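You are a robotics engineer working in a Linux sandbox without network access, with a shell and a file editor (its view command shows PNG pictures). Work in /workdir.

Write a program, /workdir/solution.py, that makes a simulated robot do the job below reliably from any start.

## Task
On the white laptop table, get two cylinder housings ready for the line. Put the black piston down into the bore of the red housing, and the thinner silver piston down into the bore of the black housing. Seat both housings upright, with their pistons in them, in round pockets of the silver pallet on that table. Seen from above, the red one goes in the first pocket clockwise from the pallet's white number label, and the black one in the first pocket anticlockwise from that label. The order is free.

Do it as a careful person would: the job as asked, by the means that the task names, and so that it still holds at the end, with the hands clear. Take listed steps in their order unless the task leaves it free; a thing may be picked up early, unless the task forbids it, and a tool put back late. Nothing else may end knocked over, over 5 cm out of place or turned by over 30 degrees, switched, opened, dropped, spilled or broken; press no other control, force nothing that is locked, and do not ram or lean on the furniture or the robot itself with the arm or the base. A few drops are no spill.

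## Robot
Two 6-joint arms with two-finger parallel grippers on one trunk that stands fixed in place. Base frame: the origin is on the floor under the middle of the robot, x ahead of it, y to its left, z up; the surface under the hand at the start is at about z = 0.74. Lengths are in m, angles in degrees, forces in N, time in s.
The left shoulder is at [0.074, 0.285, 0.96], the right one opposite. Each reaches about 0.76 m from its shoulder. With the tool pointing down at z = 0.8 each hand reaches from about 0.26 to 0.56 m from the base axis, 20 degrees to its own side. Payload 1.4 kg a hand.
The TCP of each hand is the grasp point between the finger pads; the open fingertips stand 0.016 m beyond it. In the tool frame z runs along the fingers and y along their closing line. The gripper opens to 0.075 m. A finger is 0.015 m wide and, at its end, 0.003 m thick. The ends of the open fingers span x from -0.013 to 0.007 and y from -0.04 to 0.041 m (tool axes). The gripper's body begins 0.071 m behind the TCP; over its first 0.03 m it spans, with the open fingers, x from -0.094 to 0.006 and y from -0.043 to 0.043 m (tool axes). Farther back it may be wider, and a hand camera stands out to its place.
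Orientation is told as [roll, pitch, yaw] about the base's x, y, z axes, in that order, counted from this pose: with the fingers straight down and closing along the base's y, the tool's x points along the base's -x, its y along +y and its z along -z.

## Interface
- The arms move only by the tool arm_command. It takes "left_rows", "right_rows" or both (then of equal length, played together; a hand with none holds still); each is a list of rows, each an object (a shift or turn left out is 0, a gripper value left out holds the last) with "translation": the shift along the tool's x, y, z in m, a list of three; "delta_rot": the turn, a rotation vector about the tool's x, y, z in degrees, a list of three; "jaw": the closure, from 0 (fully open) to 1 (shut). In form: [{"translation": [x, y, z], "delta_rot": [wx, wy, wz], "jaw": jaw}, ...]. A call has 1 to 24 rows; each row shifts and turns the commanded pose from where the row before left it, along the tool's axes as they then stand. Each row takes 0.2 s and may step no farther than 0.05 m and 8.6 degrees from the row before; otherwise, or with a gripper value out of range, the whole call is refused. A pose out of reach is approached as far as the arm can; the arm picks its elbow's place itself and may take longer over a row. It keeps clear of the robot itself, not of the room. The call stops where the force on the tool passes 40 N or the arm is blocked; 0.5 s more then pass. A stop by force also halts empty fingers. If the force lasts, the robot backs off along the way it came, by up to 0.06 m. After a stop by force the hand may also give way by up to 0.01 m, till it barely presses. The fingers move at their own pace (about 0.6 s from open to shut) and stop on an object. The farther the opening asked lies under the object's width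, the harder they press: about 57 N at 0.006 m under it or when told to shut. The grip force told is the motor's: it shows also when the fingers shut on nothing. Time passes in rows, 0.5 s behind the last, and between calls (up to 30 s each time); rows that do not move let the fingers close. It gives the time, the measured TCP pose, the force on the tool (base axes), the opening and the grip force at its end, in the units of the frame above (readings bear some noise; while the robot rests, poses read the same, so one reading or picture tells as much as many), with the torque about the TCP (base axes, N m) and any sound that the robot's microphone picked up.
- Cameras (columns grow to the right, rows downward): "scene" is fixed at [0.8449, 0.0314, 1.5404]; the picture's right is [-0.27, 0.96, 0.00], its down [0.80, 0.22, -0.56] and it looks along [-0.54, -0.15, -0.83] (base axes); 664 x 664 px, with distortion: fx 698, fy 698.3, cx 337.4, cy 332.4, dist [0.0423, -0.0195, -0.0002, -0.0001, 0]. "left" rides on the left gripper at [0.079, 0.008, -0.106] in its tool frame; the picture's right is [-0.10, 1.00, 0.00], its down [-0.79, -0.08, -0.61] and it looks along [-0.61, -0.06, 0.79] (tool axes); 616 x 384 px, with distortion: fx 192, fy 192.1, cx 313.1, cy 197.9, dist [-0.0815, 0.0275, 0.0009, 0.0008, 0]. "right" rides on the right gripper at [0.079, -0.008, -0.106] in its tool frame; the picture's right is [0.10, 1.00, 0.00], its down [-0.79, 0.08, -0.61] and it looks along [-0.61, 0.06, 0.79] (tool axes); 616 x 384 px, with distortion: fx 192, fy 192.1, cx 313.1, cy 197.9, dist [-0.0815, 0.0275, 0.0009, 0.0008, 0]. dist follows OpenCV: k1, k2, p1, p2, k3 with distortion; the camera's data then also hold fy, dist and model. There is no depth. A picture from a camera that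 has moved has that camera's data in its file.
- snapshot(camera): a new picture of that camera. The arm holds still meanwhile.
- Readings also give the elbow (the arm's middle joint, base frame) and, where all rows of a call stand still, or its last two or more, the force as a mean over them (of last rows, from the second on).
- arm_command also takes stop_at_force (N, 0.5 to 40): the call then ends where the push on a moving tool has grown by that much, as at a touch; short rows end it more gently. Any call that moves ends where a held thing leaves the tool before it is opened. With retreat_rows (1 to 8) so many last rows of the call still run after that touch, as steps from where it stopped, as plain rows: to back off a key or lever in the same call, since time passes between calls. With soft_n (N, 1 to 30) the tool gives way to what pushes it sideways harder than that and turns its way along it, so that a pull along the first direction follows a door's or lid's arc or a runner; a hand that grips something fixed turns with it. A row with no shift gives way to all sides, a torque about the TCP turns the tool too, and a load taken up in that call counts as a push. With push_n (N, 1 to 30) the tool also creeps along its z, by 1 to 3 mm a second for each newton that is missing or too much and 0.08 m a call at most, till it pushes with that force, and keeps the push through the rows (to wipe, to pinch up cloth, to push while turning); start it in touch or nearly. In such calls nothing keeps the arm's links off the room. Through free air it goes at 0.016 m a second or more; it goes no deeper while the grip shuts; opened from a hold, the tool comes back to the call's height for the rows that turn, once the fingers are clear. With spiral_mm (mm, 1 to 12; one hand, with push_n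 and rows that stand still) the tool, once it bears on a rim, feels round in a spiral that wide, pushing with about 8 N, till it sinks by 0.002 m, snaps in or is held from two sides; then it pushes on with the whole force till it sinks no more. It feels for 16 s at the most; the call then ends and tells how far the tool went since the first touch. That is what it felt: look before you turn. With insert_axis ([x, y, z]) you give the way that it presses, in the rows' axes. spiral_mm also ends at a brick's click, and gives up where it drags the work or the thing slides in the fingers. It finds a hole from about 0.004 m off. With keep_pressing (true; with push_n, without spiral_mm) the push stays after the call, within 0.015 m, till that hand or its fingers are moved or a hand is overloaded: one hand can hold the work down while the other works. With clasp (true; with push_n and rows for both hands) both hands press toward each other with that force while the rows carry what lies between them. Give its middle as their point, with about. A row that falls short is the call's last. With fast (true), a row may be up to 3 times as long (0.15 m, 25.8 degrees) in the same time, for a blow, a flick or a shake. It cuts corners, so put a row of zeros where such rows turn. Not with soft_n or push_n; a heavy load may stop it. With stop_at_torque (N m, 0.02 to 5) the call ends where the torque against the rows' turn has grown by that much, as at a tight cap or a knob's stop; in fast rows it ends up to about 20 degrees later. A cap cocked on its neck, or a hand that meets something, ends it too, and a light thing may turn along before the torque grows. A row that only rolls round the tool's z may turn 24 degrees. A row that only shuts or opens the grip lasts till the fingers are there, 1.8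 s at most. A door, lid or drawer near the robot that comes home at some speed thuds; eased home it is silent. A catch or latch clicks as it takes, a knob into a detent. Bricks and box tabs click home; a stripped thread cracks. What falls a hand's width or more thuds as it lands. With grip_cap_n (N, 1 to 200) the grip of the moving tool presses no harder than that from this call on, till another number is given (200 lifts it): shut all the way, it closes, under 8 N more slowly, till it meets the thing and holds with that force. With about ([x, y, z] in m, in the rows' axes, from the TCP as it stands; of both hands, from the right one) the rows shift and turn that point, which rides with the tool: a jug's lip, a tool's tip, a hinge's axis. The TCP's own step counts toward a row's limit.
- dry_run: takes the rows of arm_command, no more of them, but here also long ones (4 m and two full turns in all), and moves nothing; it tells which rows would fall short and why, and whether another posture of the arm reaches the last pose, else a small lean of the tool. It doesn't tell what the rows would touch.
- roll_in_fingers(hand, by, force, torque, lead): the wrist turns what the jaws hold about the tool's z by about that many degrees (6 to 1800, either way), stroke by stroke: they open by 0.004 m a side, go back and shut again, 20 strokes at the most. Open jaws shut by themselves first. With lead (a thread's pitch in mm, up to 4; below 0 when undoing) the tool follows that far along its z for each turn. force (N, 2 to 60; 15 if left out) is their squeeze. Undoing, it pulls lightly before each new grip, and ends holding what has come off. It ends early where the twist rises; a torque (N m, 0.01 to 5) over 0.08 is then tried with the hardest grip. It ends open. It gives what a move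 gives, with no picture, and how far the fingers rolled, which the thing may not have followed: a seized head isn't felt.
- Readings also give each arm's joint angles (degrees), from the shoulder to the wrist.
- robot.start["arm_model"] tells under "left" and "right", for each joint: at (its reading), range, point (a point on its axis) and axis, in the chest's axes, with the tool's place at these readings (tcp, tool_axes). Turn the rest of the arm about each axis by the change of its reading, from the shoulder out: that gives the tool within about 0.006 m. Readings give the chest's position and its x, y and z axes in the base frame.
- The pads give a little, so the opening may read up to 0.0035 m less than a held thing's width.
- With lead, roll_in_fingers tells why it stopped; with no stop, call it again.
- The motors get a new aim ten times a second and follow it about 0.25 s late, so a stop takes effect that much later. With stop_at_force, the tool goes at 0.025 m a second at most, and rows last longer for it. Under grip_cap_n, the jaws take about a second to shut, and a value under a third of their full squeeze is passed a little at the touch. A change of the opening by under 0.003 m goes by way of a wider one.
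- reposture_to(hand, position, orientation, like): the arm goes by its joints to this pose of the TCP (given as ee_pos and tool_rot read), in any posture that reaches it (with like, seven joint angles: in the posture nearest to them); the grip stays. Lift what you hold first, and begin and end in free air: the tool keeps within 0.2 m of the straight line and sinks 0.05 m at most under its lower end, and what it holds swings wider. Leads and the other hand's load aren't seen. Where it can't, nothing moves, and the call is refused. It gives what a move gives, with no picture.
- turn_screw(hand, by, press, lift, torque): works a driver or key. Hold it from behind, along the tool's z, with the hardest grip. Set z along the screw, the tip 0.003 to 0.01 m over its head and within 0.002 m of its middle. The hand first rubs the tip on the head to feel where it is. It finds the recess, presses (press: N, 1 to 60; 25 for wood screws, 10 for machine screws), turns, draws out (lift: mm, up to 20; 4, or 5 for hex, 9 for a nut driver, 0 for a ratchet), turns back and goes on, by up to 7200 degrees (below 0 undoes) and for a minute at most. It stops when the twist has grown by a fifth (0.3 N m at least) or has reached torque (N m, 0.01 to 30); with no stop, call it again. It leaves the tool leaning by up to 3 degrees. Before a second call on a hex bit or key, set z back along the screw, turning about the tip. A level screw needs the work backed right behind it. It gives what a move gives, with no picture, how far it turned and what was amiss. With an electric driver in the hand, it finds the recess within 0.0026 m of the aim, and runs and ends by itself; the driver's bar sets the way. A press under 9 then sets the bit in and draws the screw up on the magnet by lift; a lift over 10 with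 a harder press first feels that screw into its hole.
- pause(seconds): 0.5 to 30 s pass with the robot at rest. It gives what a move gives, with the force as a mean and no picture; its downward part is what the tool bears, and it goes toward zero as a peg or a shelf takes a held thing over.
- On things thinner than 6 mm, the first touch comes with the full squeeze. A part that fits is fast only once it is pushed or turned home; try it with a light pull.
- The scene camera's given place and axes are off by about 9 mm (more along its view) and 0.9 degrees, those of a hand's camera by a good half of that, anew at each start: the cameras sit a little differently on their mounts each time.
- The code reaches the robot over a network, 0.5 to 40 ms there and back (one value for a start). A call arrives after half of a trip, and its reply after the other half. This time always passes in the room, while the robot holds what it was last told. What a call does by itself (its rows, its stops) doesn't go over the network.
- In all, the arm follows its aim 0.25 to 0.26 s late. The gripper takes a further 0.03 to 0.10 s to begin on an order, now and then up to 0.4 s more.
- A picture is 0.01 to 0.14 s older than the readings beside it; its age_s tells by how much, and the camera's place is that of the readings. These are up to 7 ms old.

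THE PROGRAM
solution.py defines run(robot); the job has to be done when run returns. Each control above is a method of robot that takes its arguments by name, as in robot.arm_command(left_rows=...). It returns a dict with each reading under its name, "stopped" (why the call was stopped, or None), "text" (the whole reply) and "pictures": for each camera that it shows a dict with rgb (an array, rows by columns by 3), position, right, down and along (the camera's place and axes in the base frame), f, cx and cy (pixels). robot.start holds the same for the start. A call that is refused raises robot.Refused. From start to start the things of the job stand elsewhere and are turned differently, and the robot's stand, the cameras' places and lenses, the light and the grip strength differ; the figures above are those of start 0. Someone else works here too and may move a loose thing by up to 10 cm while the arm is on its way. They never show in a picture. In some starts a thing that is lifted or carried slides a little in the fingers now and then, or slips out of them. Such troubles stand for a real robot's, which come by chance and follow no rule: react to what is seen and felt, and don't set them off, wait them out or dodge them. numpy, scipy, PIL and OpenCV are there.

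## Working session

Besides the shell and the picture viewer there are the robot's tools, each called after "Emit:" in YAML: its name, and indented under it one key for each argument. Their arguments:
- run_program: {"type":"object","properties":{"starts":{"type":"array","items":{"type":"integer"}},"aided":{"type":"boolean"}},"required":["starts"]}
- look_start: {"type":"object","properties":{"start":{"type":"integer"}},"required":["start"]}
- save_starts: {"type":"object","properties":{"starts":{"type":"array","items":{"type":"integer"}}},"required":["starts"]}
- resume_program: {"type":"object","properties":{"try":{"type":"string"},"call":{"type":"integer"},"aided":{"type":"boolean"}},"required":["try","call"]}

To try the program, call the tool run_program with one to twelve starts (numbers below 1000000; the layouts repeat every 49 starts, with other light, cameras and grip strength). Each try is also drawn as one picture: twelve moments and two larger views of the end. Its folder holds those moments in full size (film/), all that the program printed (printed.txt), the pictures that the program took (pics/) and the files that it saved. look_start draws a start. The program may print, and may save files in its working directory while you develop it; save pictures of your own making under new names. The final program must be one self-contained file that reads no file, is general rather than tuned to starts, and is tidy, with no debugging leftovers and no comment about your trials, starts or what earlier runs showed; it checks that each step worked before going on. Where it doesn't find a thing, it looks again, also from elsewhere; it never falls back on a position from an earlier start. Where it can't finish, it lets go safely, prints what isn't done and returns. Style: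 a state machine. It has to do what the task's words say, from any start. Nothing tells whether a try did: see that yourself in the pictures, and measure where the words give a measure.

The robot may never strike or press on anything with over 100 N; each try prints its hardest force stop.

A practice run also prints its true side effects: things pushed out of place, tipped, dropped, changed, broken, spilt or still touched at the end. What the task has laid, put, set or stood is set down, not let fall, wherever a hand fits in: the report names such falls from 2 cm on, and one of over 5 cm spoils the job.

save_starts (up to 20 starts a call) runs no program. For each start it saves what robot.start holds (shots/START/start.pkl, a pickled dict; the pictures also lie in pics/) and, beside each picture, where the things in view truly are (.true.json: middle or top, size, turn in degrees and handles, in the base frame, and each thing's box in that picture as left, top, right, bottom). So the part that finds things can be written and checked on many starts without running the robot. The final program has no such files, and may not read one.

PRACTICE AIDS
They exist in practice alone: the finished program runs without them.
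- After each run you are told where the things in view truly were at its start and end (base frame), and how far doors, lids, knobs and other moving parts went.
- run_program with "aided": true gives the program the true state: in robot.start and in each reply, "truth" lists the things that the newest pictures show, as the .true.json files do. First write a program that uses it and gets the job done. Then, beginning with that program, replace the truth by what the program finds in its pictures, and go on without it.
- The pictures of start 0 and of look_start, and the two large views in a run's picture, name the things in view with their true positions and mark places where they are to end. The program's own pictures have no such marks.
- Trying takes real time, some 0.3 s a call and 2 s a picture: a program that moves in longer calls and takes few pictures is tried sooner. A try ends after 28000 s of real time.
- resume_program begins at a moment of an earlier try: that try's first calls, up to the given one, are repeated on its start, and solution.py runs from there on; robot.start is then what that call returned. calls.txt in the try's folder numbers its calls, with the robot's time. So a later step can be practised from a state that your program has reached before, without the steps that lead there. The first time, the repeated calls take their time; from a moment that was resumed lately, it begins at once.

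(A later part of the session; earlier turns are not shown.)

View /workdir/runs/035_start42/film.png

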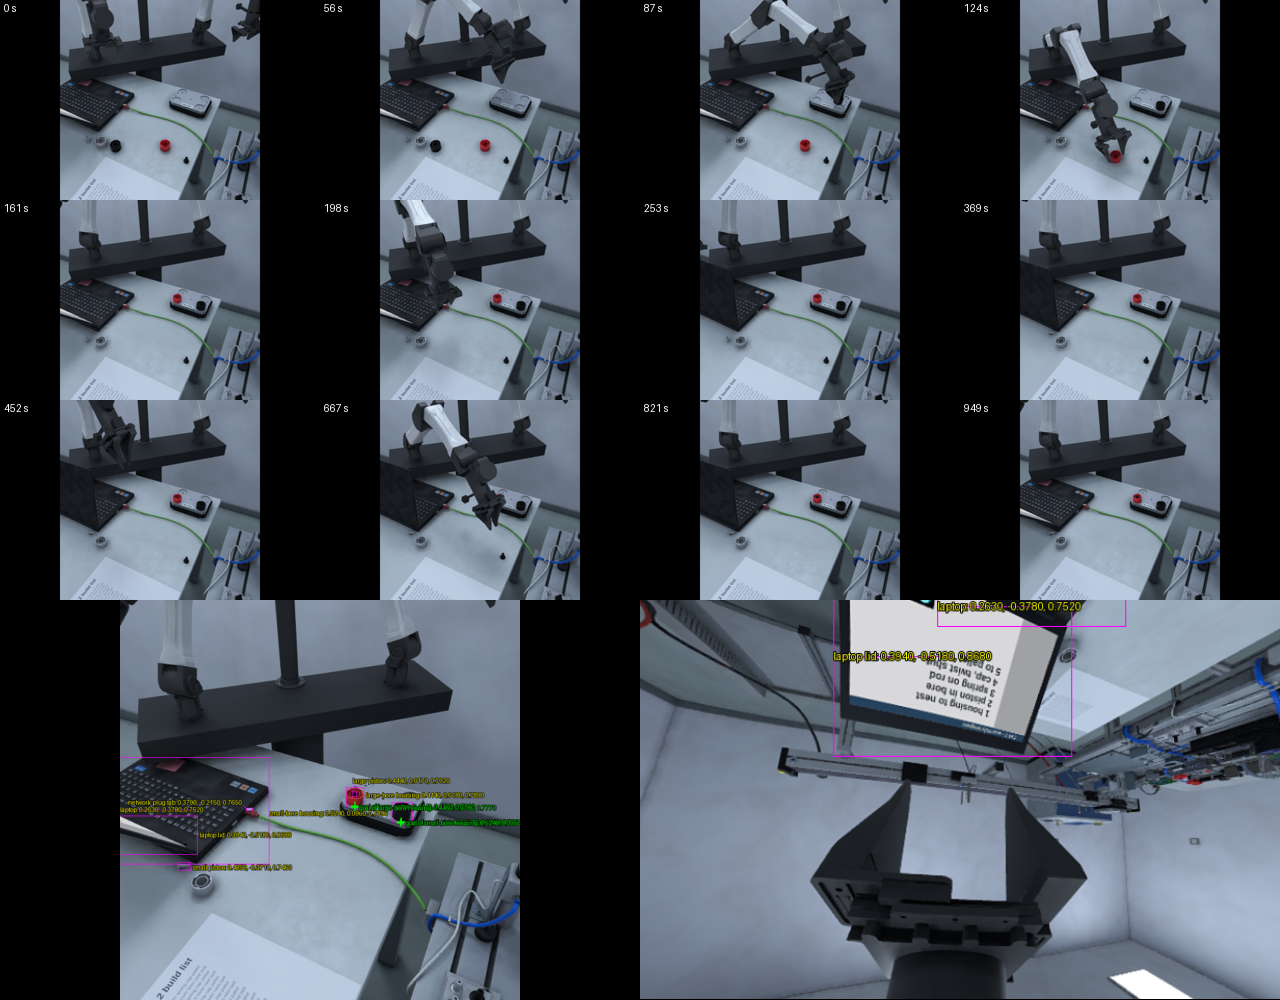

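```bash
cd /workdir/dev; grep -n "" ../runs/035_start42/log.txt | awk -F: '{print}' | sed -n '/ 262/,/ 358/p' | cut -c1-220 | head -80
```

```text
190: 262.2 c108 choose silver piston r w75.0 q[ -3. -30. 137.  36.  20.  21.] cpu113
191: 262.2 c108 approach silver piston r w75.0 q[ -3. -30. 137.  36.  20.  21.] cpu125
192:    grasp cost 3.9 lean 50 skew 0 far [ 0.  0. 60.] at [ 517.1 -385.9  740. ] tilt 0
193:    look 30 right
194:      fit silver piston x1 merit 0.70 sup 0.48 seen 1.00 ev 26 z 735.6 tilt 1.1
195:      fit silver piston x1 merit 0.70 sup 0.48 seen 1.00 ev 26 z 735.6 tilt 1.1
196:      fit silver piston x48 merit 0.71 sup 0.49 seen 1.00 ev 27 z 735.9 tilt 1.9
197:    correct sup 0.48 ev 26 dev [4.5] offs [  1.2  -0.3  -0.4  -2.5   1.4   1.6 -16.8  -2. ]
198:    part True moved [1.4 1.1 0. ] tilt 0
199:      fit silver housing x1 merit 1.17 sup 0.56 seen 1.00 ev 50 z 738.1 tilt 0.4
200:    look 31 right
201:      fit silver piston x1 merit 0.53 sup 0.42 seen 1.00 ev 21 z 740.3 tilt 0.7
202:    part False moved [0. 0. 0.] tilt 0
203: 291.3 c116 examine silver piston r w23.6 q[-24.  48.  80.  47. -51. -80.] cpu126
204:    look 32 right
205:      fit silver piston x1 merit 0.96 sup 0.50 seen 1.00 ev 25 z 739.3 tilt 0.5
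206:      fit silver piston x1 merit 0.96 sup 0.50 seen 1.00 ev 25 z 739.3 tilt 0.5
207:      fit silver piston x48 merit 0.69 sup 0.43 seen 1.00 ev 18 z 739.5 tilt 14.3
208:    correct sup 0.50 ev 25 dev [0.7] offs [  1.3  -0.2  -0.4  -2.5   1.5   1.6 -16.7  -2.2]
209:    part True moved [-0.1  0.9  0. ] tilt 0
210:      fit silver housing x1 merit 1.03 sup 0.63 seen 0.86 ev 49 z 737.2 tilt 1.4
211:    laptop moved [0. 0. 0.]
212: 294.8 c118 choose silver piston r w23.6 q[-10.  52.  66.  53. -12. -44.] cpu128
213: 294.8 c118 approach silver piston r w23.6 q[-10.  52.  66.  53. -12. -44.] cpu140
214:    grasp cost 5.3 lean 50 skew 8 far [ 6.  -5.8 59.4] at [ 518.4 -383.9  740. ] tilt 0
215:    look 33 right
216:      fit silver piston x1 merit 0.81 sup 0.53 seen 1.00 ev 30 z 737.9 tilt 1.4
217:      fit silver piston x1 merit 0.81 sup 0.53 seen 1.00 ev 30 z 737.9 tilt 1.4
218:      fit silver piston x48 merit 0.81 sup 0.53 seen 1.00 ev 30 z 738.4 tilt 1.5
219:    correct sup 0.53 ev 30 dev [1.  1.1 2.3] offs [  1.3  -0.4  -0.3  -2.5   1.3   1.6 -16.7  -1.9]
220:    part True moved [-0.1 -0.   0. ] tilt 0
221:      fit silver housing x1 merit 1.16 sup 0.57 seen 1.00 ev 51 z 738.0 tilt 0.8
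222:    look 34 right
223:      fit silver piston x1 merit 0.76 sup 0.44 seen 1.00 ev 23 z 739.7 tilt 1.3
224:    correct sup 0.44 ev 23 dev [-0.7 -1.3  0.4] offs [  1.1  -0.4  -0.3  -2.5   1.2   1.5 -17.2  -1.3]
225:    part True moved [0.2 0.3 0. ] tilt 0
226:    look 35 right
227:      fit silver piston x1 merit 0.64 sup 0.36 seen 1.00 ev 15 z 743.6 tilt 3.7
228:    part True moved [-8.3 -8.3  0. ] tilt 0
229: 318.4 c128 grip silver piston r w23.6 q[-25.  51.  90.  27. -50. -61.] cpu141
230:    grasp error (tool) [-0.2 -0.4  0.4]
231:    STOP/SOUND stopped in row 1 (right hand): the held thing left the tool; the commanded pose is now the measured one [] [-0.4, 0.6, -0.9]
232:    PRINT grip: stopped in row 1 (right hand): the held thing left the tool; the commanded pose is now the measured one
233: 321.4 c131 recover silver piston r w0.0 q[-25.  51.  90.  27. -50. -61.] cpu141
234:    anchored None
235:    anchored None
236: 327.8 c138 choose silver piston r w24.2 q[-24.  45.  81.  41. -50. -59.] cpu142
237: 327.8 c138 approach silver piston r w24.2 q[-24.  45.  81.  41. -50. -59.] cpu157
238:    grasp cost 5.5 lean 50 skew 0 far [ 0.  0. 60.] at [ 510.2 -391.9  740. ] tilt 0
239:    look 36 right
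240:      fit silver piston x1 merit 0.08 sup 0.16 seen 1.00 ev -4 z 740.6 tilt 1.6
241:      fit silver piston x1 merit 0.08 sup 0.16 seen 1.00 ev -4 z 740.6 tilt 1.6
242:      fit silver piston x48 merit 0.47 sup 0.28 seen 1.00 ev 8 z 743.9 tilt 23.1
243:    part False moved [0. 0. 0.] tilt 0
244: 346.5 c142 search silver piston r w24.2 q[-25.  46.  82.  47. -50. -80.] cpu159
245:    look 37 right
246:      search silver piston floor 0.740 merit 0.61 sup 0.20 [ 548.1 -368.3  749.8] 92
247:    discover silver piston False False False
248: 346.5 c143 search silver piston r w24.2 q[-25.  46.  82.  47. -50. -80.] cpu165
249:    look 38 right
250:      search silver piston floor 0.740 merit 0.60 sup 0.33 [ 485.9 -361.7  747.5] 110
251:      search silver piston floor 0.764 merit 0.58 sup 0.32 [ 480.3 -372.4  774.9] 109
252:    discover silver piston False False False
253: 358.4 c145 search silver piston r w24.2 q[-11.  51.  61.  64.  -9. -45.] cpu171
```

```bash
cd /workdir/dev
cat src/65_watch.py; cat src/50_find.py
```

```text
# ---------------------------------------------------------------- keeping track

PALLET_SUPPORT = 0.45
PALLET_NOISE = [0.5 * MM] * 3 + [0.15 * DEG] * 3
PART_NOISE = [1 * MM] * 6
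LAPTOP_NOISE = [5 * MM] * 2 + [1 * MM] * 4
ARM_ERROR = 12 * MM                             # the most by which a thing seems to move from one posture to another
HEIGHT, PLACE, HEIGHT_AND_TILT, WHOLE_POSE = [2], [0, 1, 2], [2, 3, 4], [0, 1, 2, 3, 4, 5]
SURE, LIKELY, POSSIBLE = 0.82, 0.68, 0.55       # merits of a part's fit


def discover(view, world, part, centre, half, least):
    """Look for a part within `half` of a place, on all that it might rest on; whether it has the least merit."""
    solids = world.obstacles([part])
    taken = [(other.middle(pose), other.radius + 4 * MM) for other, pose in world.parts.items()
             if other not in world.placed | {part}]
    taken += [(place, 15 * MM) for place in world.false_finds[part] if least < SURE]

    def possible(place, floor):
        return (world.floor_at(place) == floor and view.scale(place) * part.radius > 4.8
                and all(length((place - middle)[:2]) > size for middle, size in taken)
                and screened(solids, view.eye, np.r_[place[:2], floor + part.height], 0) == 0)

    found, housing = None, world.housing_for.get(part)
    for floor in FLOORS:
        if floor != TABLE_Z and part not in world.handled:
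            least = max(least, SURE)
        if floor != HOUSING_TOP_Z:
            fit = search_part(view, part, centre, half, floor, functools.partial(possible, floor=floor))
        elif housing in world.placed:
            fit = fit_resting(view, part.perched, [world.seat(housing)[:3, 3]], 16 * MM, floor - 2 * MM)
        else:
            continue
        if fit and fit.merit > least and possible(part.middle(fit.pose), floor):
            found, least = come_to_rest(part, fit.pose, fit.covariance, floor), fit.merit + 0.05
        if found is not None and least > 0.95:
            break
    if found is not None:
        world.parts[part] = found
        world.ends_told.discard(part)
    return found is not None


def come_to_rest(part, pose, covariance, floor):
    """A fitted pose brought onto its floor, mostly along the line of sight, where the fit is least sure."""
    pose = shifted(pose, covariance[:3, 2] / (covariance[2, 2] + PART_NOISE[2] ** 2) * (floor - part.lowest(pose)))
    upright = abs(pose[2, 2]) > np.cos(8 * DEG)
    return part.resting(part.middle(pose), np.sign(pose[2, 2]) * Z if upright else pose[:3, 2], floor)


class Observer:
    """Brings the world and an arm's offsets up to date from that arm's pictures."""

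    def __init__(self, arm, world):
        self.arm, self.world = arm, world

    def pallet(self, view, held=()):
        """Whether the pallet shows within a finger's width of where it was."""
        clear = view.without([*self.world.on_pallet().items(), *held])
        shifts = grid(span(15 * MM, MM), span(15 * MM, MM), span(5 * MM, 5 * MM))
        turned = self.world.pallet @ frame(rotation=turns(Z, span(3 * DEG, 3 * DEG)))
        guesses = [best_shift(clear, Pallet, guess, shifts)[0] for guess in turned]
        fit = max((fit_outline(clear, Pallet, guess, [5 * MM] * 3 + [1.5 * DEG] * 3, reach=3) for guess in guesses),
                  key=lambda fit: fit.evidence)
        if fit.support < 0.9 * PALLET_SUPPORT or fit.evidence < 20:
            return False
        level = levelled(fit.pose, Pallet.top_z)
        self.world.move_pallet(self.arm.correct(view, fit, level, HEIGHT_AND_TILT, PALLET_NOISE))
        return True

    def laptop(self, view):
        """Place the laptop anew, if enough of its corner shows."""
        clear = view.without(self.world.parts.items())
        steps = span(18 * MM, 1.5 * MM)
        guess, _ = best_shift(clear, self.world.laptop, self.world.cell, grid(steps, steps, [0]))
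        fit = fit_outline(clear, self.world.laptop, guess, [5 * MM, 5 * MM, 1.5 * MM, 0.5 * DEG, 0.5 * DEG, DEG])
        if fit.support > 0.55 and fit.evidence > 40:
            self.world.cell = levelled(fit.pose, TABLE_Z)

    def lid(self, view):
        """Whether the laptop's screen shows; if so, the laptop is placed anew, with the angle of its lid."""
        world, steps, angles = self.world, span(18 * MM, 3 * MM), np.arange(55, 136, 5) * DEG
        shifts = grid(steps, steps, span(6 * MM, 6 * MM))
        starts = sorted((best_shift(view, Screen, lid, shifts) for lid in world.cell @ Laptop(angles).lid),
                        key=lambda start: -start[1])
        fit = max((fit_outline(view, Screen, guess, [5 * MM] * 3 + [1.5 * DEG] * 3) for guess, _ in starts[:3]),
                  key=lambda fit: fit.evidence)
        if fit.support < 0.6 or fit.seen < 0.3:
            return False
        lid = self.arm.correct(view, fit, world.cell @ world.laptop.lid, PLACE, LAPTOP_NOISE)
        world.cell = levelled(lid, TABLE_Z)
        world.laptop = Laptop(angle_between(lid[:3, 1], world.cell[:3, 1]))
        return True

    def in_front_hidden(self, view, place):
        """A copy of the view without the parts that are nearer than a place."""
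        distance = length(place - view.eye) - 3 * MM
        return view.without((part, pose) for part, pose in self.world.parts.items()
                            if length(part.middle(pose) - view.eye) < distance)

    def part(self, view, part, half, anew=False, known=HEIGHT):
        """Whether a loose part shows within `half` of where it was, or None if that place is out of sight.

        `anew` also asks how it lies. In the `known` directions, a small difference is put down to the arm.
        """
        world = self.world
        on_pallet = part in world.on_pallet()
        if on_pallet:
            self.pallet(view)
        before = world.parts[part]
        middle = part.middle(before)
        floor = world.floor_at(middle) or TABLE_Z
        may_be_sunk = on_pallet and part.kind == "housing" and before[2, 2] > 0.7
        shape = part.sunk if may_be_sunk else part.perched if floor == HOUSING_TOP_Z else part
        clear = shape.undisturbed(self.in_front_hidden(view, middle), middle)
        fit = fit_part(clear, shape, [before], half, 2 * DEG if tilt_of(before) < DEG else 6 * DEG)
        if anew and not may_be_sunk:
            fit = max(fit, fit_resting(clear, shape, [middle], half, floor), key=lambda fit: fit.merit)
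        _, pixels, _ = in_picture(clear, shape.outline(carry(inverse(before), view.eye)), before)
        in_sight = clear.shows(pixels).mean() - screened(world.obstacles(), view.eye, middle, 8 * MM) > 0.6
        if fit.merit < (POSSIBLE if in_sight else SURE):
            return False if in_sight else None
        pose = fit.pose
        if fit.merit > LIKELY and not on_pallet:
            known = known if length(part.middle(pose) - middle) < ARM_ERROR else HEIGHT
            pose = self.arm.correct(view, fit, part.resting(middle, pose[:3, 2], floor), known, PART_NOISE)
        if not may_be_sunk:
            pose = come_to_rest(part, pose, fit.covariance, floor)
        world.parts[part] = self.ends(view, part, pose) if anew and part.kind == "housing" else pose
        return True

    def ends(self, view, part, pose):
        """A housing's new pose with the open end where the picture shows it, or else where it was."""
        told, kept = right_way_up(view, part, pose), pose[:3, 2] @ self.world.parts[part][:3, 2]
        if told is not None:
            self.world.ends_told.add(part)
            return told
        if abs(kept) < 0.8:
            self.world.ends_told.discard(part)
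        return pose if kept > -0.2 else end_for_end(part, pose)

    def neighbours(self, view, part):
        """Place anew the loose parts near a part, which the fingers must miss."""
        world, place = self.world, self.world.parts[part][:3, 3]
        for other, pose in list(world.parts.items()):
            if other != part and other not in world.on_pallet() and length(pose[:3, 3] - place) < 0.12:
                fit = fit_part(view, other, [pose], 16 * MM, 2 * DEG if tilt_of(pose) < DEG else 6 * DEG)
                if fit.merit > LIKELY:
                    world.parts[other] = come_to_rest(other, fit.pose, fit.covariance, other.lowest(pose))

    def hold(self, view, part, hold):
        """The hold as the picture shows it; the part may have sunk or turned between the pads."""
        tool, shape = self.arm.tool, part.aloft
        gripped = frame(carry(hold, part.grip_point))
        closing = tool[:3, 1]
        across = unit(np.cross(closing, part.middle(tool @ hold) - view.eye))
        shifts = grid(np.arange(-4, 21) * MM, span(2 * MM, MM)) @ [closing * closing[2] - Z, across]
        turned = tool @ gripped @ frame(rotation=turns(Y, span(35 * DEG, 7 * DEG))) @ inverse(gripped) @ hold
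        starts = sorted((best_shift(view, shape, guess, shifts) for guess in turned), key=lambda start: -start[1])
        guesses = [tool @ hold] + [pose for pose, _ in starts[:3]]
        axes = np.c_[across, closing, np.cross(across, closing)]
        spread = np.array([1.5 * MM, 0.5 * MM, 0.6 * MM, 0.5 * DEG, 2 * DEG, 0.5 * DEG])
        kept, *slid = (fit_outline(view, shape, guess, spread, axes, 3) for guess in guesses)
        best = max(kept, *slid, key=lambda fit: 1.2 * fit.evidence + 3 if fit is kept else fit.evidence)
        if best.support < 0.3:
            return hold
        seen = inverse(tool) @ best.pose
        return hold_with(seen[:3, 3], lean_of(seen[:3, 2]))

    def housing(self, view, part, held=()):
        """Whether a housing may be in its pocket; where it shows well, it is placed anew."""
        clear, seat = view.without(held), self.world.seat(part)
        fit = fit_outline(clear, part.sunk, seat, [0.8 * MM] * 2 + [0.2 * MM] + [0.3 * DEG] * 3, reach=2.5)
        if fit.support > 0.3:
            self.world.parts[part] = fit.pose
        return fit.support > 0.3 or fit.seen < 0.3 or likeness(clear, part.sunk, seat) > 0.5

    def seating(self, view, part):
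        """How much better a housing fits down in its pocket than otherwise, from -1 to 1, and the best other pose."""
        seat, shape = self.world.seat(part), part.sunk
        on_rim = [part.resting(seat[:3, 3] - MM * way, unit(Z + 0.115 * way), seat[2, 3])
                  for way in heading(np.arange(6) * 60 * DEG)]
        spread = [0.4 * MM] * 2 + [0.2 * MM] + [0.3 * DEG] * 3
        down, *rivals = (fit_outline(view, shape, pose, spread, reach=2) for pose in [seat, *on_rim])
        loose = fit_part(view, shape, [shifted(seat, Pallet.pocket_depth * Z), *on_rim], 12 * MM, 4 * DEG)
        off_seat = length(loose.pose[:3, 3] - seat[:3, 3]) > 3.5 * MM or tilt_of(loose.pose) > 4 * DEG
        if off_seat and loose.merit > POSSIBLE:
            rivals.append(loose)
        rival = max(rivals, key=lambda fit: fit.evidence)
        if max(down.support, rival.support) < 0.35:
            return (0.0 if likeness(view, shape, seat) > 0.65 else -0.5), None
        return (down.evidence - rival.evidence) / max(down.evidence, rival.evidence), rival.pose

    def piston_seated(self, view, part):
        """Whether a piston's rod is as low in the bore as it can be, with nothing of its colour on the housing."""
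        seat, housing = self.world.seat(part), self.world.housing_for[part]
        shifts = grid(span(MM, 0.5 * MM), span(MM, 0.5 * MM), np.arange(-3, 26) * MM)
        pose, score = best_shift(view, RodEnd(part), seat, shifts)
        radii = np.mean([radius for radius, _ in housing.rings]), housing.radius - 3.5 * MM
        face = np.vstack([ring(radius, housing.height - BORE_FLOOR, 36, 0)[:, :3] for radius in radii])
        face = face[~part.covers(face, carry(inverse(seat), view.eye))]
        pixels = view.project(np.vstack([carry(seat, face), carry(pose, ring(3 * MM, part.height, 12, 0)[:, :3])]))
        face, end = np.split(np.log(sample(view.rgb @ RodEnd.channel, pixels) + 10) * (1 if part.shiny else -1), [-12])
        contrast = end.mean() - np.median(face)
        strays = np.mean(face - np.median(face) > 0.6 * contrast)
        return score > 8.5 and pose[2, 3] - seat[2, 3] < 5 * MM and contrast > 0.55 and strays < 0.13
# ---------------------------------------------------------------- finding things

def level_picture(view, image, centre, half, step, z):
    """The picture as it would look from straight above for things at height z, and what of it shows."""
    offsets = span(half, step)
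    places = np.stack(np.broadcast_arrays(centre[0] + offsets, centre[1] + offsets[:, None], z), -1)
    pixels = view.project(places)
    return sample(image, pixels), view.shows(pixels, 1), places


def match_pattern(level, places, pattern, yaw_step):
    """The level pose at which a square pattern, turned about its middle, best matches a level picture."""
    middle, matches = len(pattern) // 2, []
    for yaw in np.arange(0, 360, yaw_step):
        turning = cv2.getRotationMatrix2D((middle, middle), -float(yaw), 1)
        scores = cv2.matchTemplate(level, cv2.warpAffine(pattern, turning, pattern.shape[:2]), cv2.TM_CCORR)
        _, score, _, (column, row) = cv2.minMaxLoc(scores)
        matches.append((score, yaw, row + middle, column + middle))
    _, yaw, row, column = max(matches)
    return frame(places[row, column], turn(yaw * DEG * Z))


def fine_detail(image):
    return np.clip(image - cv2.medianBlur(cv2.medianBlur(image, 5), 5), -0.12, 0.12)


def pallet_pattern(step):
    x, y = np.meshgrid(*[span(0.09, step / 3)] * 2)
    pocket = np.hypot(np.abs(x) - Pallet.pocket[0], np.abs(y) - Pallet.pocket[1]) - 21 * MM
    shade = -0.35 * np.exp(np.minimum(pocket, 0) / (3 * MM)) * (pocket < 0)
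    shade -= 0.4 * (np.hypot(np.abs(x) - 11 * MM, np.abs(y) - 72.5 * MM) < 4 * MM) + 0.8 * (np.hypot(x, y) < 3 * MM)
    across, along = np.abs(x - 48.7 * MM), np.abs(y - 2 * MM)
    shade += 0.35 * ((across < 7.7 * MM) & (along < 25 * MM)) - 0.8 * ((across < 3 * MM) & (along < 21 * MM))
    shade = cv2.blur(shade.astype(np.float32), (3, 3))[::3, ::3]
    return cv2.GaussianBlur(fine_detail(np.ascontiguousarray(shade)), (0, 0), 0.7)


def search_pallet(view, centre, half, z=Pallet.top_z):
    """Fit of the pallet's pockets, screws and label where they match best within `half` of a place."""
    step = 2 * MM
    grey = cv2.GaussianBlur(view.rgb @ GREY, (0, 0), 0.6)
    level, shown, places = level_picture(view, grey, centre, half + 0.09, step, z)
    guess = match_pattern(fine_detail(np.log(level + 15)) * shown, places, pallet_pattern(step), 4)
    pose = fit_outline(view, Pallet, guess, [0.02] * 3 + [0.1] * 3, reach=6).pose
    pose = max((pose, pose @ frame(rotation=turn(np.pi * Z))), key=lambda pose: lettering(view, pose))
    return fit_outline(view, Pallet, pose, [0.01] * 3 + [0.05] * 3, reach=2.5)


def lettering(view, pose):
    """How much the brightness changes along the line on which this pose of the pallet has its label."""
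    pixels = view.project(carry(pose, grid(48.7 * MM + span(2 * MM, MM), 2 * MM + span(20 * MM, MM), [0])))
    grey = sample(view.rgb @ GREY, pixels)[view.shows(pixels)]
    return np.std(np.log(grey + 15)) if len(grey) > 20 else 0.1


def search_cell(view):
    """Fit of the laptop, the paper and the table's edges, starting from the green lead and the dark laptop."""
    step, half = 5 * MM, 0.4
    level, shown, places = level_picture(view, np.log(view.rgb + 10), 0.35 * X, 0.45 + half, step, TABLE_Z + 8 * MM)
    green = cv2.GaussianBlur((level @ np.float32([-0.5, 1, -0.5]) - 0.15).clip(0, 0.3), (0, 0), 1)
    detail = np.tanh(3 * (level @ GREY - cv2.GaussianBlur(level @ GREY, (0, 0), 4)))
    middle = int(round(half / step))
    lead, laptop = np.zeros((2, 2 * middle + 1, 2 * middle + 1), np.float32)
    drawn = [np.int32(np.round((points - Cell.work_middle[:2]) / step + middle)) for points in (Cell.lead, Cell.laptop)]
    cv2.polylines(lead, drawn[:1], False, 30.0, 2)
    cv2.fillConvexPoly(laptop, drawn[1], -1.0)
    pattern = np.dstack([lead, laptop - cv2.GaussianBlur(laptop, (0, 0), 4)])
    guess = match_pattern(np.dstack([green, detail]) * shown[..., None], places, pattern, 2)
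    guesses = [levelled(guess @ frame(rotation=turn(yaw * Z)) @ frame(-Cell.work_middle), TABLE_Z)
               for yaw in span(3 * DEG, DEG)]
    shifts = grid(span(0.024, 2 * MM), span(0.024, 2 * MM), span(0.012, 0.012))
    starts = [best_shift(view, Cell, guess, shifts)[0] for guess in guesses]
    spread = [0.008] * 3 + [0.7 * DEG] * 3
    fits = [fit_outline(view, Cell, start, spread, reach=reach) for start in starts for reach in (3, 7)]
    return max(fits, key=lambda fit: fit.support)


def striking_places(view, part, centre, half, floor):
    """Places where something of the part's colour and size stands out from its surroundings, best first."""
    step, around = 2 * MM, part.radius + 16 * MM
    image = cv2.GaussianBlur(view.rgb, (0, 0), 0.6)
    level, shown, places = level_picture(view, image, centre, half + around, step, floor + 10 * MM)
    background = cv2.medianBlur(level.astype(np.uint8), 2 * int(around / step) + 5)
    change = np.log((level + 15) / (background + np.float32(15))) * shown[..., None]
    red, green, dark = change[..., 0] - change[..., 1], change[..., 1] - change[..., 2], -change.max(-1)
    if part.shiny:
        other = np.uint8((red > 0.2) | (green > 0.15) | (dark > 1.0) | ~shown)
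        other = cv2.morphologyEx(other, cv2.MORPH_OPEN, np.ones((2, 2), np.uint8))
        other = cv2.dilate(other, np.ones((5, 5), np.uint8))
        signal = 5 * np.abs(change @ GREY).clip(0, 0.2) * (1 - other)
    else:
        signal = (red if part.colour == "red" else dark).clip(0, 1)
    score = cv2.GaussianBlur(signal, (0, 0), 0.5 * part.radius / step)
    peaks = (score == cv2.dilate(score, np.ones((9, 9), np.uint8))) & (score > 0.1) & shown
    return places[peaks][np.argsort(-score[peaks])]


def painted(view, part, pose):
    """The pixels in and around a part's outline, and the shade that the part would give each."""
    faces = [(shade, view.project(carry(pose, corners)).clip(-20, view.size + 20))
             for shade, corners in part.faces(carry(inverse(pose), view.eye))]
    corners, margin = np.vstack([corners for _, corners in faces]), np.clip(3 * MM * view.scale(pose[:3, 3]), 2.5, 12)
    low = np.floor(corners.min(0) - margin - 1)
    columns, rows = np.ceil(corners.max(0) + margin + 1 - low).astype(int).tolist()
    canvas = np.zeros((4 * rows, 4 * columns, 2), np.float32)
    for shade, corners in faces:
        cv2.fillConvexPoly(canvas, cv2.convexHull(np.int32(4 * (corners - low) + 2)), (shade, 1))
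    canvas = cv2.resize(canvas, (columns, rows), interpolation=cv2.INTER_AREA)
    shades, covered = cv2.split(cv2.GaussianBlur(canvas, (0, 0), 0.7))
    pixels = low + np.dstack(np.meshgrid(np.arange(columns), np.arange(rows)))
    used = (cv2.distanceTransform(np.uint8(covered < 0.5), cv2.DIST_L2, 3) <= margin) & view.shows(pixels, 1)
    return pixels[used], shades[used]


def likeness(view, part, pose):
    """How well the picture's brightness and redness agree with those of the part at this pose, up to 1."""
    pixels, shades = painted(view, part, pose)
    if len(pixels) < 20:
        return 0.0
    seen = np.log(sample(view.rgb, pixels) + 10) @ np.c_[GREY, X - Y]
    expected = np.outer(shades, (1, -1.1) if part.colour == "red" else (1, 0))
    trend = np.c_[np.ones(len(pixels)), (pixels - pixels.mean(0)) * part.shiny]
    seen, expected = (values - trend @ np.linalg.lstsq(trend, values, rcond=None)[0] for values in (seen, expected))
    return 2 * np.sum(seen * expected) / max(np.sum(seen ** 2 + expected ** 2), 1e-9)


def fit_part(view, part, guesses, half, tilt=2 * DEG, rise=4 * MM):
    """The best fit of a part within `half` of any of these poses."""
    starts = []
    for guess in guesses:
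        steps = span(half, max(half / 16, 1 / view.scale(guess[:3, 3])))
        starts.append(best_shift(view, part, guess, grid(steps, steps, [0])))
    by_edges = [pose for pose, _ in sorted(starts, key=lambda start: -start[1])]
    by_shades = sorted(by_edges[6:], key=lambda pose: -likeness(view, part, pose))
    spread = [5 * MM, 5 * MM, rise, tilt, tilt, tilt]
    fits = [fit_outline(view, part, pose, spread, reach=2.5) for pose in by_edges[:6] + by_shades[:3]]
    for fit in fits:
        fit.merit = min(1, fit.seen / 0.6) * (likeness(view, part, fit.pose) + fit.support) / part.clarity
    return max(fits, key=lambda fit: fit.merit)


def fit_resting(view, part, places, half, floor):
    """The part near any of these places: upright, unless it fits clearly better lying or leaning."""
    axes = part.resting_axes()
    upright = fit_part(view, part, [part.resting(place, axes[0], floor) for place in places], half)
    places = [part.middle(upright.pose), *places[:3]]
    poses = [part.resting(place, axis, floor) for place in places for axis in axes[1:]]
    other = fit_part(view, part, poses, min(half, 12 * MM), 8 * DEG)
    other.merit -= 0.06 if part.colour in ("red", "black") else 0.15
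    return max(upright, other, key=lambda fit: fit.merit)


def end_for_end(part, pose):
    return pose @ frame(part.height * Z, turn(np.pi * X))


def right_way_up(view, part, pose):
    """A housing's pose or the same turned end for end, as the end that shows tells; None if neither end shows."""
    facing, averted = sorted((pose, end_for_end(part, pose)),
                             key=lambda end: angle_between(end[:3, 2], view.eye - part.middle(end)))
    face = np.vstack([ring(size * MM, part.height, 2 * size, 0)[:, :3] for size in range(2, 17, 2)])
    pixels = view.project(carry(facing, face))
    slant = angle_between(facing[:3, 2], view.eye - carry(facing, part.height * Z))
    if view.shows(pixels).mean() < 0.7 or slant > 68 * DEG:
        return None
    relief = np.std(np.log(sample(view.smoothed(tuple(part.channel)), pixels)[view.shows(pixels)] + 10))
    return facing if relief > 0.13 else averted


def search_part(view, part, centre, half, floor, possible):
    """The best fit of a part on a floor within `half` of a place, among places that `possible` allows, or None."""
    places = list(itertools.islice(filter(possible, striking_places(view, part, centre, half, floor)), 40))
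    return fit_resting(part.undisturbed(view, centre), part, places, 16 * MM, floor) if places else None
```

```bash
cd /workdir/dev; cat dbg.py; ls; du -sh ../runs; ls ../runs/*/log.pkl | wc -l; ls ../runs/*/pics -d | wc -l
```

```text
# ---- debugging tail
import pickle, time
np.set_printoptions(precision=1, suppress=True, linewidth=200)
LOG, TEXT, CUR = [], open('log.txt', 'w'), dict(t=0, truth=None, job=None, state='')
def say(*a): print(*a, file=TEXT, flush=True)
import builtins
def print(*a, **k):
    builtins.print(*a, **k)
    if 'file' not in k: builtins.print('    PRINT', *a, file=TEXT, flush=True)
def truth_of(p):
    ts = CUR['truth'] or []
    get = lambda n: [t for t in ts if t['name'].startswith(n)]
    c = get({'black housing': 'small-bore housing', 'black piston': 'large piston', 'silver piston': 'small piston'}.get(str(p), 'large-bore housing'))
    k = get('fourth pocket' if p in (RED_HOUSING, BLACK_PISTON) else 'second pocket')
    if not c or not k: return ''
    t = min(c, key=lambda t: length(np.subtract(t['centre'], k[0]['top'])))
    return f"TRUE {(np.subtract(t['centre'], k[0]['top']) / MM).round()} t{t['tilt']}"
def keep(view, kind, **more):
    J = CUR['job']
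    LOG.append(dict(k='look', n=sum(e['k'] == 'look' for e in LOG), kind=kind, state=CUR['state'], part=str(J.part), rgb=view.rgb.astype(np.uint8), t=CUR['t'],
                    view={k: x for k, x in vars(view).items() if k not in ('rgb', 'light', 'smoothed')}, parts={str(p): x for p, x in J.world.parts.items()},
                    laptop=J.world.laptop.angle, pallet=J.world.pallet, cell=J.world.cell, hold=J.hold, truth=CUR['truth'], placed=[str(p) for p in J.world.placed], **more))
    say('    look', LOG[-1]['n'], kind)
class Spy:
    def __init__(s, robot): s.r = robot; s.start = robot.start; s.Refused = robot.Refused; s.calls = 0
    def __getattr__(s, name):
        def call(**k):
            r = getattr(s.r, name)(**k); s.calls += 1
            CUR['t'] = r.get('time_s', CUR['t']); CUR['truth'] = r.get('truth', CUR['truth']); CUR['reply'] = r
            if name == 'reposture_to' and CUR['state'] != 'survey': say('    anchored', r['stopped'])
            if name == 'arm_command':
                side = 'left' if 'left_rows' in k else 'right'
                LOG.append(dict(k='cmd', call=s.calls, state=CUR['state'], rows=len(k[side + '_rows']), t=CUR['t'], f=r[side + '_contact_force'], pos=r[side + '_ee_pos'], w=r[side + '_width']))
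                if r['stopped'] or 'out of reach' in r['text'] or 'sound' in r['text']: say('    STOP/SOUND', r['stopped'], [l for l in r['text'].split('\n') if 'reach' in l or 'sound' in l], r[side + '_contact_force'])
            return r
        return call
def wrap(cls, name, after=None, before=None):
    f = getattr(cls, name)
    def g(self, *a, **k):
        b = before and before(self, *a, **k)
        r = f(self, *a, **k)
        if after: after(r, b, self, *a, **k)
        return r
    g.__name__ = name; setattr(cls, name, g)
wrap(Arm, 'look', lambda v, b, A: keep(v, A.side, read=A.read, width=A.width, mount=A.mount, offsets=A.offsets, tool=A.tool, doubt=A.doubt.copy(), shoulder=A.shoulder))
wrap(Job, 'scene_view', lambda v, b, J: keep(v, 'scene'))
def state_before(J, name):
    if name == 'land': say(f'    finger height {finger_height(J.hold)/MM:.1f}')
    CUR['state'] = name; say(f"{CUR['t']:6.1f} c{J.robot.calls} {name} {J.part} {J.arm.side[0]} w{J.arm.width/MM:.1f} q{(J.arm.read/DEG).round()} cpu{time.process_time():.0f}")
    if name == 'approach':
        T = J.grasp.tool(J.part, J.world.parts[J.part]); ax = J.world.parts[J.part][:3, 2]
        say(f'    grasp cost {J.grasp.cost:.1f} lean {lean_of(ax@T[:3,:3])/DEG:.0f} skew {np.arcsin(ax@T[:3,1])/DEG:.0f} far {(J.grasp.stops[0]-J.grasp.stops[2])[:3,3]/MM} at {J.world.parts[J.part][:3,3]/MM} tilt {tilt_of(J.world.parts[J.part])/DEG:.0f}')
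    if name == 'grip': say('    grasp error (tool)', (J.arm.tool[:3, 3] - J.grasp.tool(J.part, J.world.parts[J.part])[:3, 3]) @ J.arm.tool[:3, :3] / MM)
    if name == 'land': say(f'    slide cost {J.step.cost:.1f} tilt {J.step.tilt/DEG:.0f} off', off(J), 'droop', J.arm.droop / DEG)
def off(J):
    u = heading(J.step.plane); return np.array([u, np.cross(Z, u), Z]) @ ((J.arm.tool @ J.hold)[:3, 3] - J.planner.entry(J.part)) / MM
for n in 'survey choose calibrate find_pallet search examine approach grip lift carry align land slide release inspect put_aside tip_lid sight_lid swing_lid recover give_up finish'.split():
    wrap(Job, n, before=functools.partial(state_before, name=n))
wrap(Job, 'press', lambda r, b, J, *a: say('    pressed to', off(J), CUR['reply'][J.arm.side + '_contact_force']))
def travelled(r, b, A, postures, pace, frozen=(), in_air=True):
    e = length((tool_pose(A.base, postures[-1]) - A.tool)[:3, 3]) / MM
    LOG.append(dict(k='travel', state=CUR['state'], in_air=in_air, short=e, res=postures[-1] - A.joints, q=A.read, droop=A.droop))
    if in_air and e > 8: say(f'    short by {e:.0f}', (postures[-1] - A.joints) / DEG)
wrap(Arm, 'travel', travelled)
wrap(Arm, 'nudge', None, lambda A, *a: say('    before nudge', off(CUR['job'])))
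wrap(Arm, 'find_mount', lambda r, b, A, v: say('    mount', r, A.mount[:3, 3] / MM))
wrap(Arm, 'correct', lambda r, b, A, v, fit, truth, known, noise: say(f'    correct sup {fit.support:.2f} ev {fit.evidence:.0f} dev', (twist_between(fit.pose, truth) * np.r_[[1e3] * 3, [57.3] * 3])[known], 'offs', A.offsets * np.r_[[57.3] * 6, 1e3, 1e3]))
wrap(Observer, 'pallet', lambda r, b, O, *a: say('    pallet', r, 'moved', (twist_between(b, O.world.pallet) * np.r_[[1e3] * 3, [57.3] * 3])[[0, 1, 5]]), lambda O, *a: O.world.pallet)
wrap(Observer, 'part', lambda r, b, O, v, p, *a, **k: say('    part', r, 'moved', (O.world.parts[p][:3, 3] - b[:3, 3]) / MM, f'tilt {tilt_of(O.world.parts[p])/DEG:.0f}'), lambda O, v, p, *a, **k: O.world.parts[p])
wrap(Observer, 'hold', lambda r, b, O, v, p, h: say('    hold', r[:3, 3] / MM, f'lean {lean_of(r[:3,2])/DEG:.1f} change', (r[:3, 3] - h[:3, 3]) / MM, f'{(lean_of(r[:3,2])-lean_of(h[:3,2]))/DEG:.1f}', 'KEPT' if r is h else '', f'est {((O.arm.tool@r@frame(.5*p.height*Z))[:3,3]-O.world.seat(O.world.housing_for.get(p,p))[:3,3])/MM} t{tilt_of(O.arm.tool@r)/DEG:.0f}' if CUR['state'] == 'align' else '', truth_of(p) if CUR['state'] == 'align' else ''))
wrap(Observer, 'seating', lambda r, b, O, v, p: say(f'    seating {r[0]:.2f}', truth_of(p)))
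wrap(Observer, 'housing', lambda r, b, O, v, p, *a: say('    housing', r, (O.world.parts[p][:3, 3] - O.world.seat(p)[:3, 3]) / MM, f'tilt {tilt_of(O.world.parts[p])/DEG:.1f}'))
wrap(Observer, 'piston_seated', lambda r, b, O, v, p: say('    piston', r, CUR['shift'], truth_of(p)))
def spy_fn(name, after):
    f = globals()[name]
    def g(*a, **k):
        r = f(*a, **k); after(r, *a, **k); return r
    globals()[name] = g
spy_fn('best_shift', lambda r, v, sh, g, s: isinstance(sh, RodEnd) and CUR.update(shift=((r[0][:3, 3] - g[:3, 3]) / MM, round(float(r[1]), 1))))
spy_fn('fit_part', lambda r, v, p, g, *a, **k: CUR['state'] not in ('survey', 'search') and say(f'      fit {p} x{len(g)}', r and f'merit {r.merit:.2f} sup {r.support:.2f} seen {r.seen:.2f} ev {r.evidence:.0f} z {r.pose[2,3]/MM:.1f} tilt {tilt_of(r.pose)/DEG:.1f}'))
spy_fn('search_part', lambda r, v, p, c, h, fl, *a: r and r.merit > .5 and say(f'      search {p} floor {fl:.3f} merit {r.merit:.2f} sup {r.support:.2f}', r.pose[:3, 3] / MM, round(tilt_of(r.pose) / DEG)))
wrap(Observer, 'laptop', lambda r, b, O, v: say('    laptop moved', (twist_between(b, O.world.cell) * np.r_[[1e3] * 3, [57.3] * 3])[[0, 1, 5]]), lambda O, v: O.world.cell)
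spy_fn('discover', lambda r, v, W, p, *a: say('    discover', p, r, r and W.parts[p][:3, 3] / MM, r and round(tilt_of(W.parts[p]) / DEG)))
spy_fn('search_pallet', lambda r, *a: say(f'    search_pallet {r.support:.2f}', r.pose[:3, 3] / MM, round(bearing(r.pose[:3, 0]) / DEG)))
def true_lid():
    return [(t['name'], t.get('now'), t.get('centre'), t.get('yaw')) for t in CUR['truth'] or [] if t['name'].startswith('laptop') and 'key' not in t['name']]
wrap(Observer, 'lid', lambda r, b, O, v: say('    lid', r, round(O.world.laptop.angle / DEG, 1), 'cell moved', (twist_between(b, O.world.cell) * np.r_[[1e3] * 3, [57.3] * 3])[[0, 1, 5]], true_lid()[:1]), lambda O, v: O.world.cell)
wrap(Stroke, 'angle', lambda r, b, S, c, t: say(f'    stroke angle {r/DEG:.1f}', CUR['reply'][CUR['job'].arm.side + '_contact_force'], 'off', (carry(inverse(c @ Laptop(r).lid) @ t, S.on_tool) - S.on_lid) / MM))
def run(robot):
    J = CUR['job'] = Job(Spy(robot))
    try: J.run()
    except Exception:
        import traceback; say(traceback.format_exc()); raise
    finally: pickle.dump(LOG, open('log.pkl', 'wb'))
bak
brief.sh
build.py
cam.py
cells.pkl
cmds.py
common.py
crop.py
d1.py
d2.py
d3.py
d4.py
d5.py
d6.py
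d7.py
dbg.py
dbgf.py
ds.py
e1.py
e2.py
e3.py
e4.py
e5.py
e6.py
ed.py
f1.py
f2.py
f3.py
f4.py
f5.py
f6.py
f7.py
false0.pkl
false1.pkl
finger.npy
fingfit.pkl
fit0.py
flow.sh
force.py
force2.py
g1.py
g10.py
g11.py
g12.py
g13.py
g14.py
g15.py
g16.py
g2.py
g3.py
g4.py
g5.py
g6.py
g7.py
g8.py
g9.py
h1.py
h2.py
h3.py
h4.py
hs.py
k1.py
kin.py
l1.py
l2.py
l3.py
lay.py
lib.py
lidm.py
lidtest.py
lint.py
lp1.py
lp2.py
lp3.py
lp4.py
mounts.pkl
moves.py
mv.py
n1.py
n2.py
n3.py
nobent.py
o0.txt
o1.txt
p1.py
p2.py
p3.py
p4.py
palavg.npy
palavg.py
pl.py
plot.py
ps.py
ps2.py
ps3.py
push.py
q1.py
q10.py
q11.py
q12.py
q13.py
q2.py
q3.py
q4.py
q5.py
q6.py
q7.pkl
q7.py
q8.py
q9.py
r1.py
r2.py
r3.py
r4.py
r5.py
r6.py
reach.py
seg.sh
shove.py
sim.py
slides.sh
sp0.py
sp1.py
sp2.py
sp3.py
sp4.py
sp5.py
sp6.py
sp7.py
sp8.py
sq.py
sq2.py
sq3.py
sq4.py
src
st.py
summ.py
t1.py
t2.py
t3.py
t4.py
t5.py
tt.py
u1.py
u2.py
u3.py
u4.py
u5.py
v1.py
v2.py
v3.py
viz.py
w1.py
w2.py
w3.py
w4.py
x1.py
x2.py
x3.py
x4.py
x5.py
x6.py
xlib.py
3.7G	../runs
115
1
```

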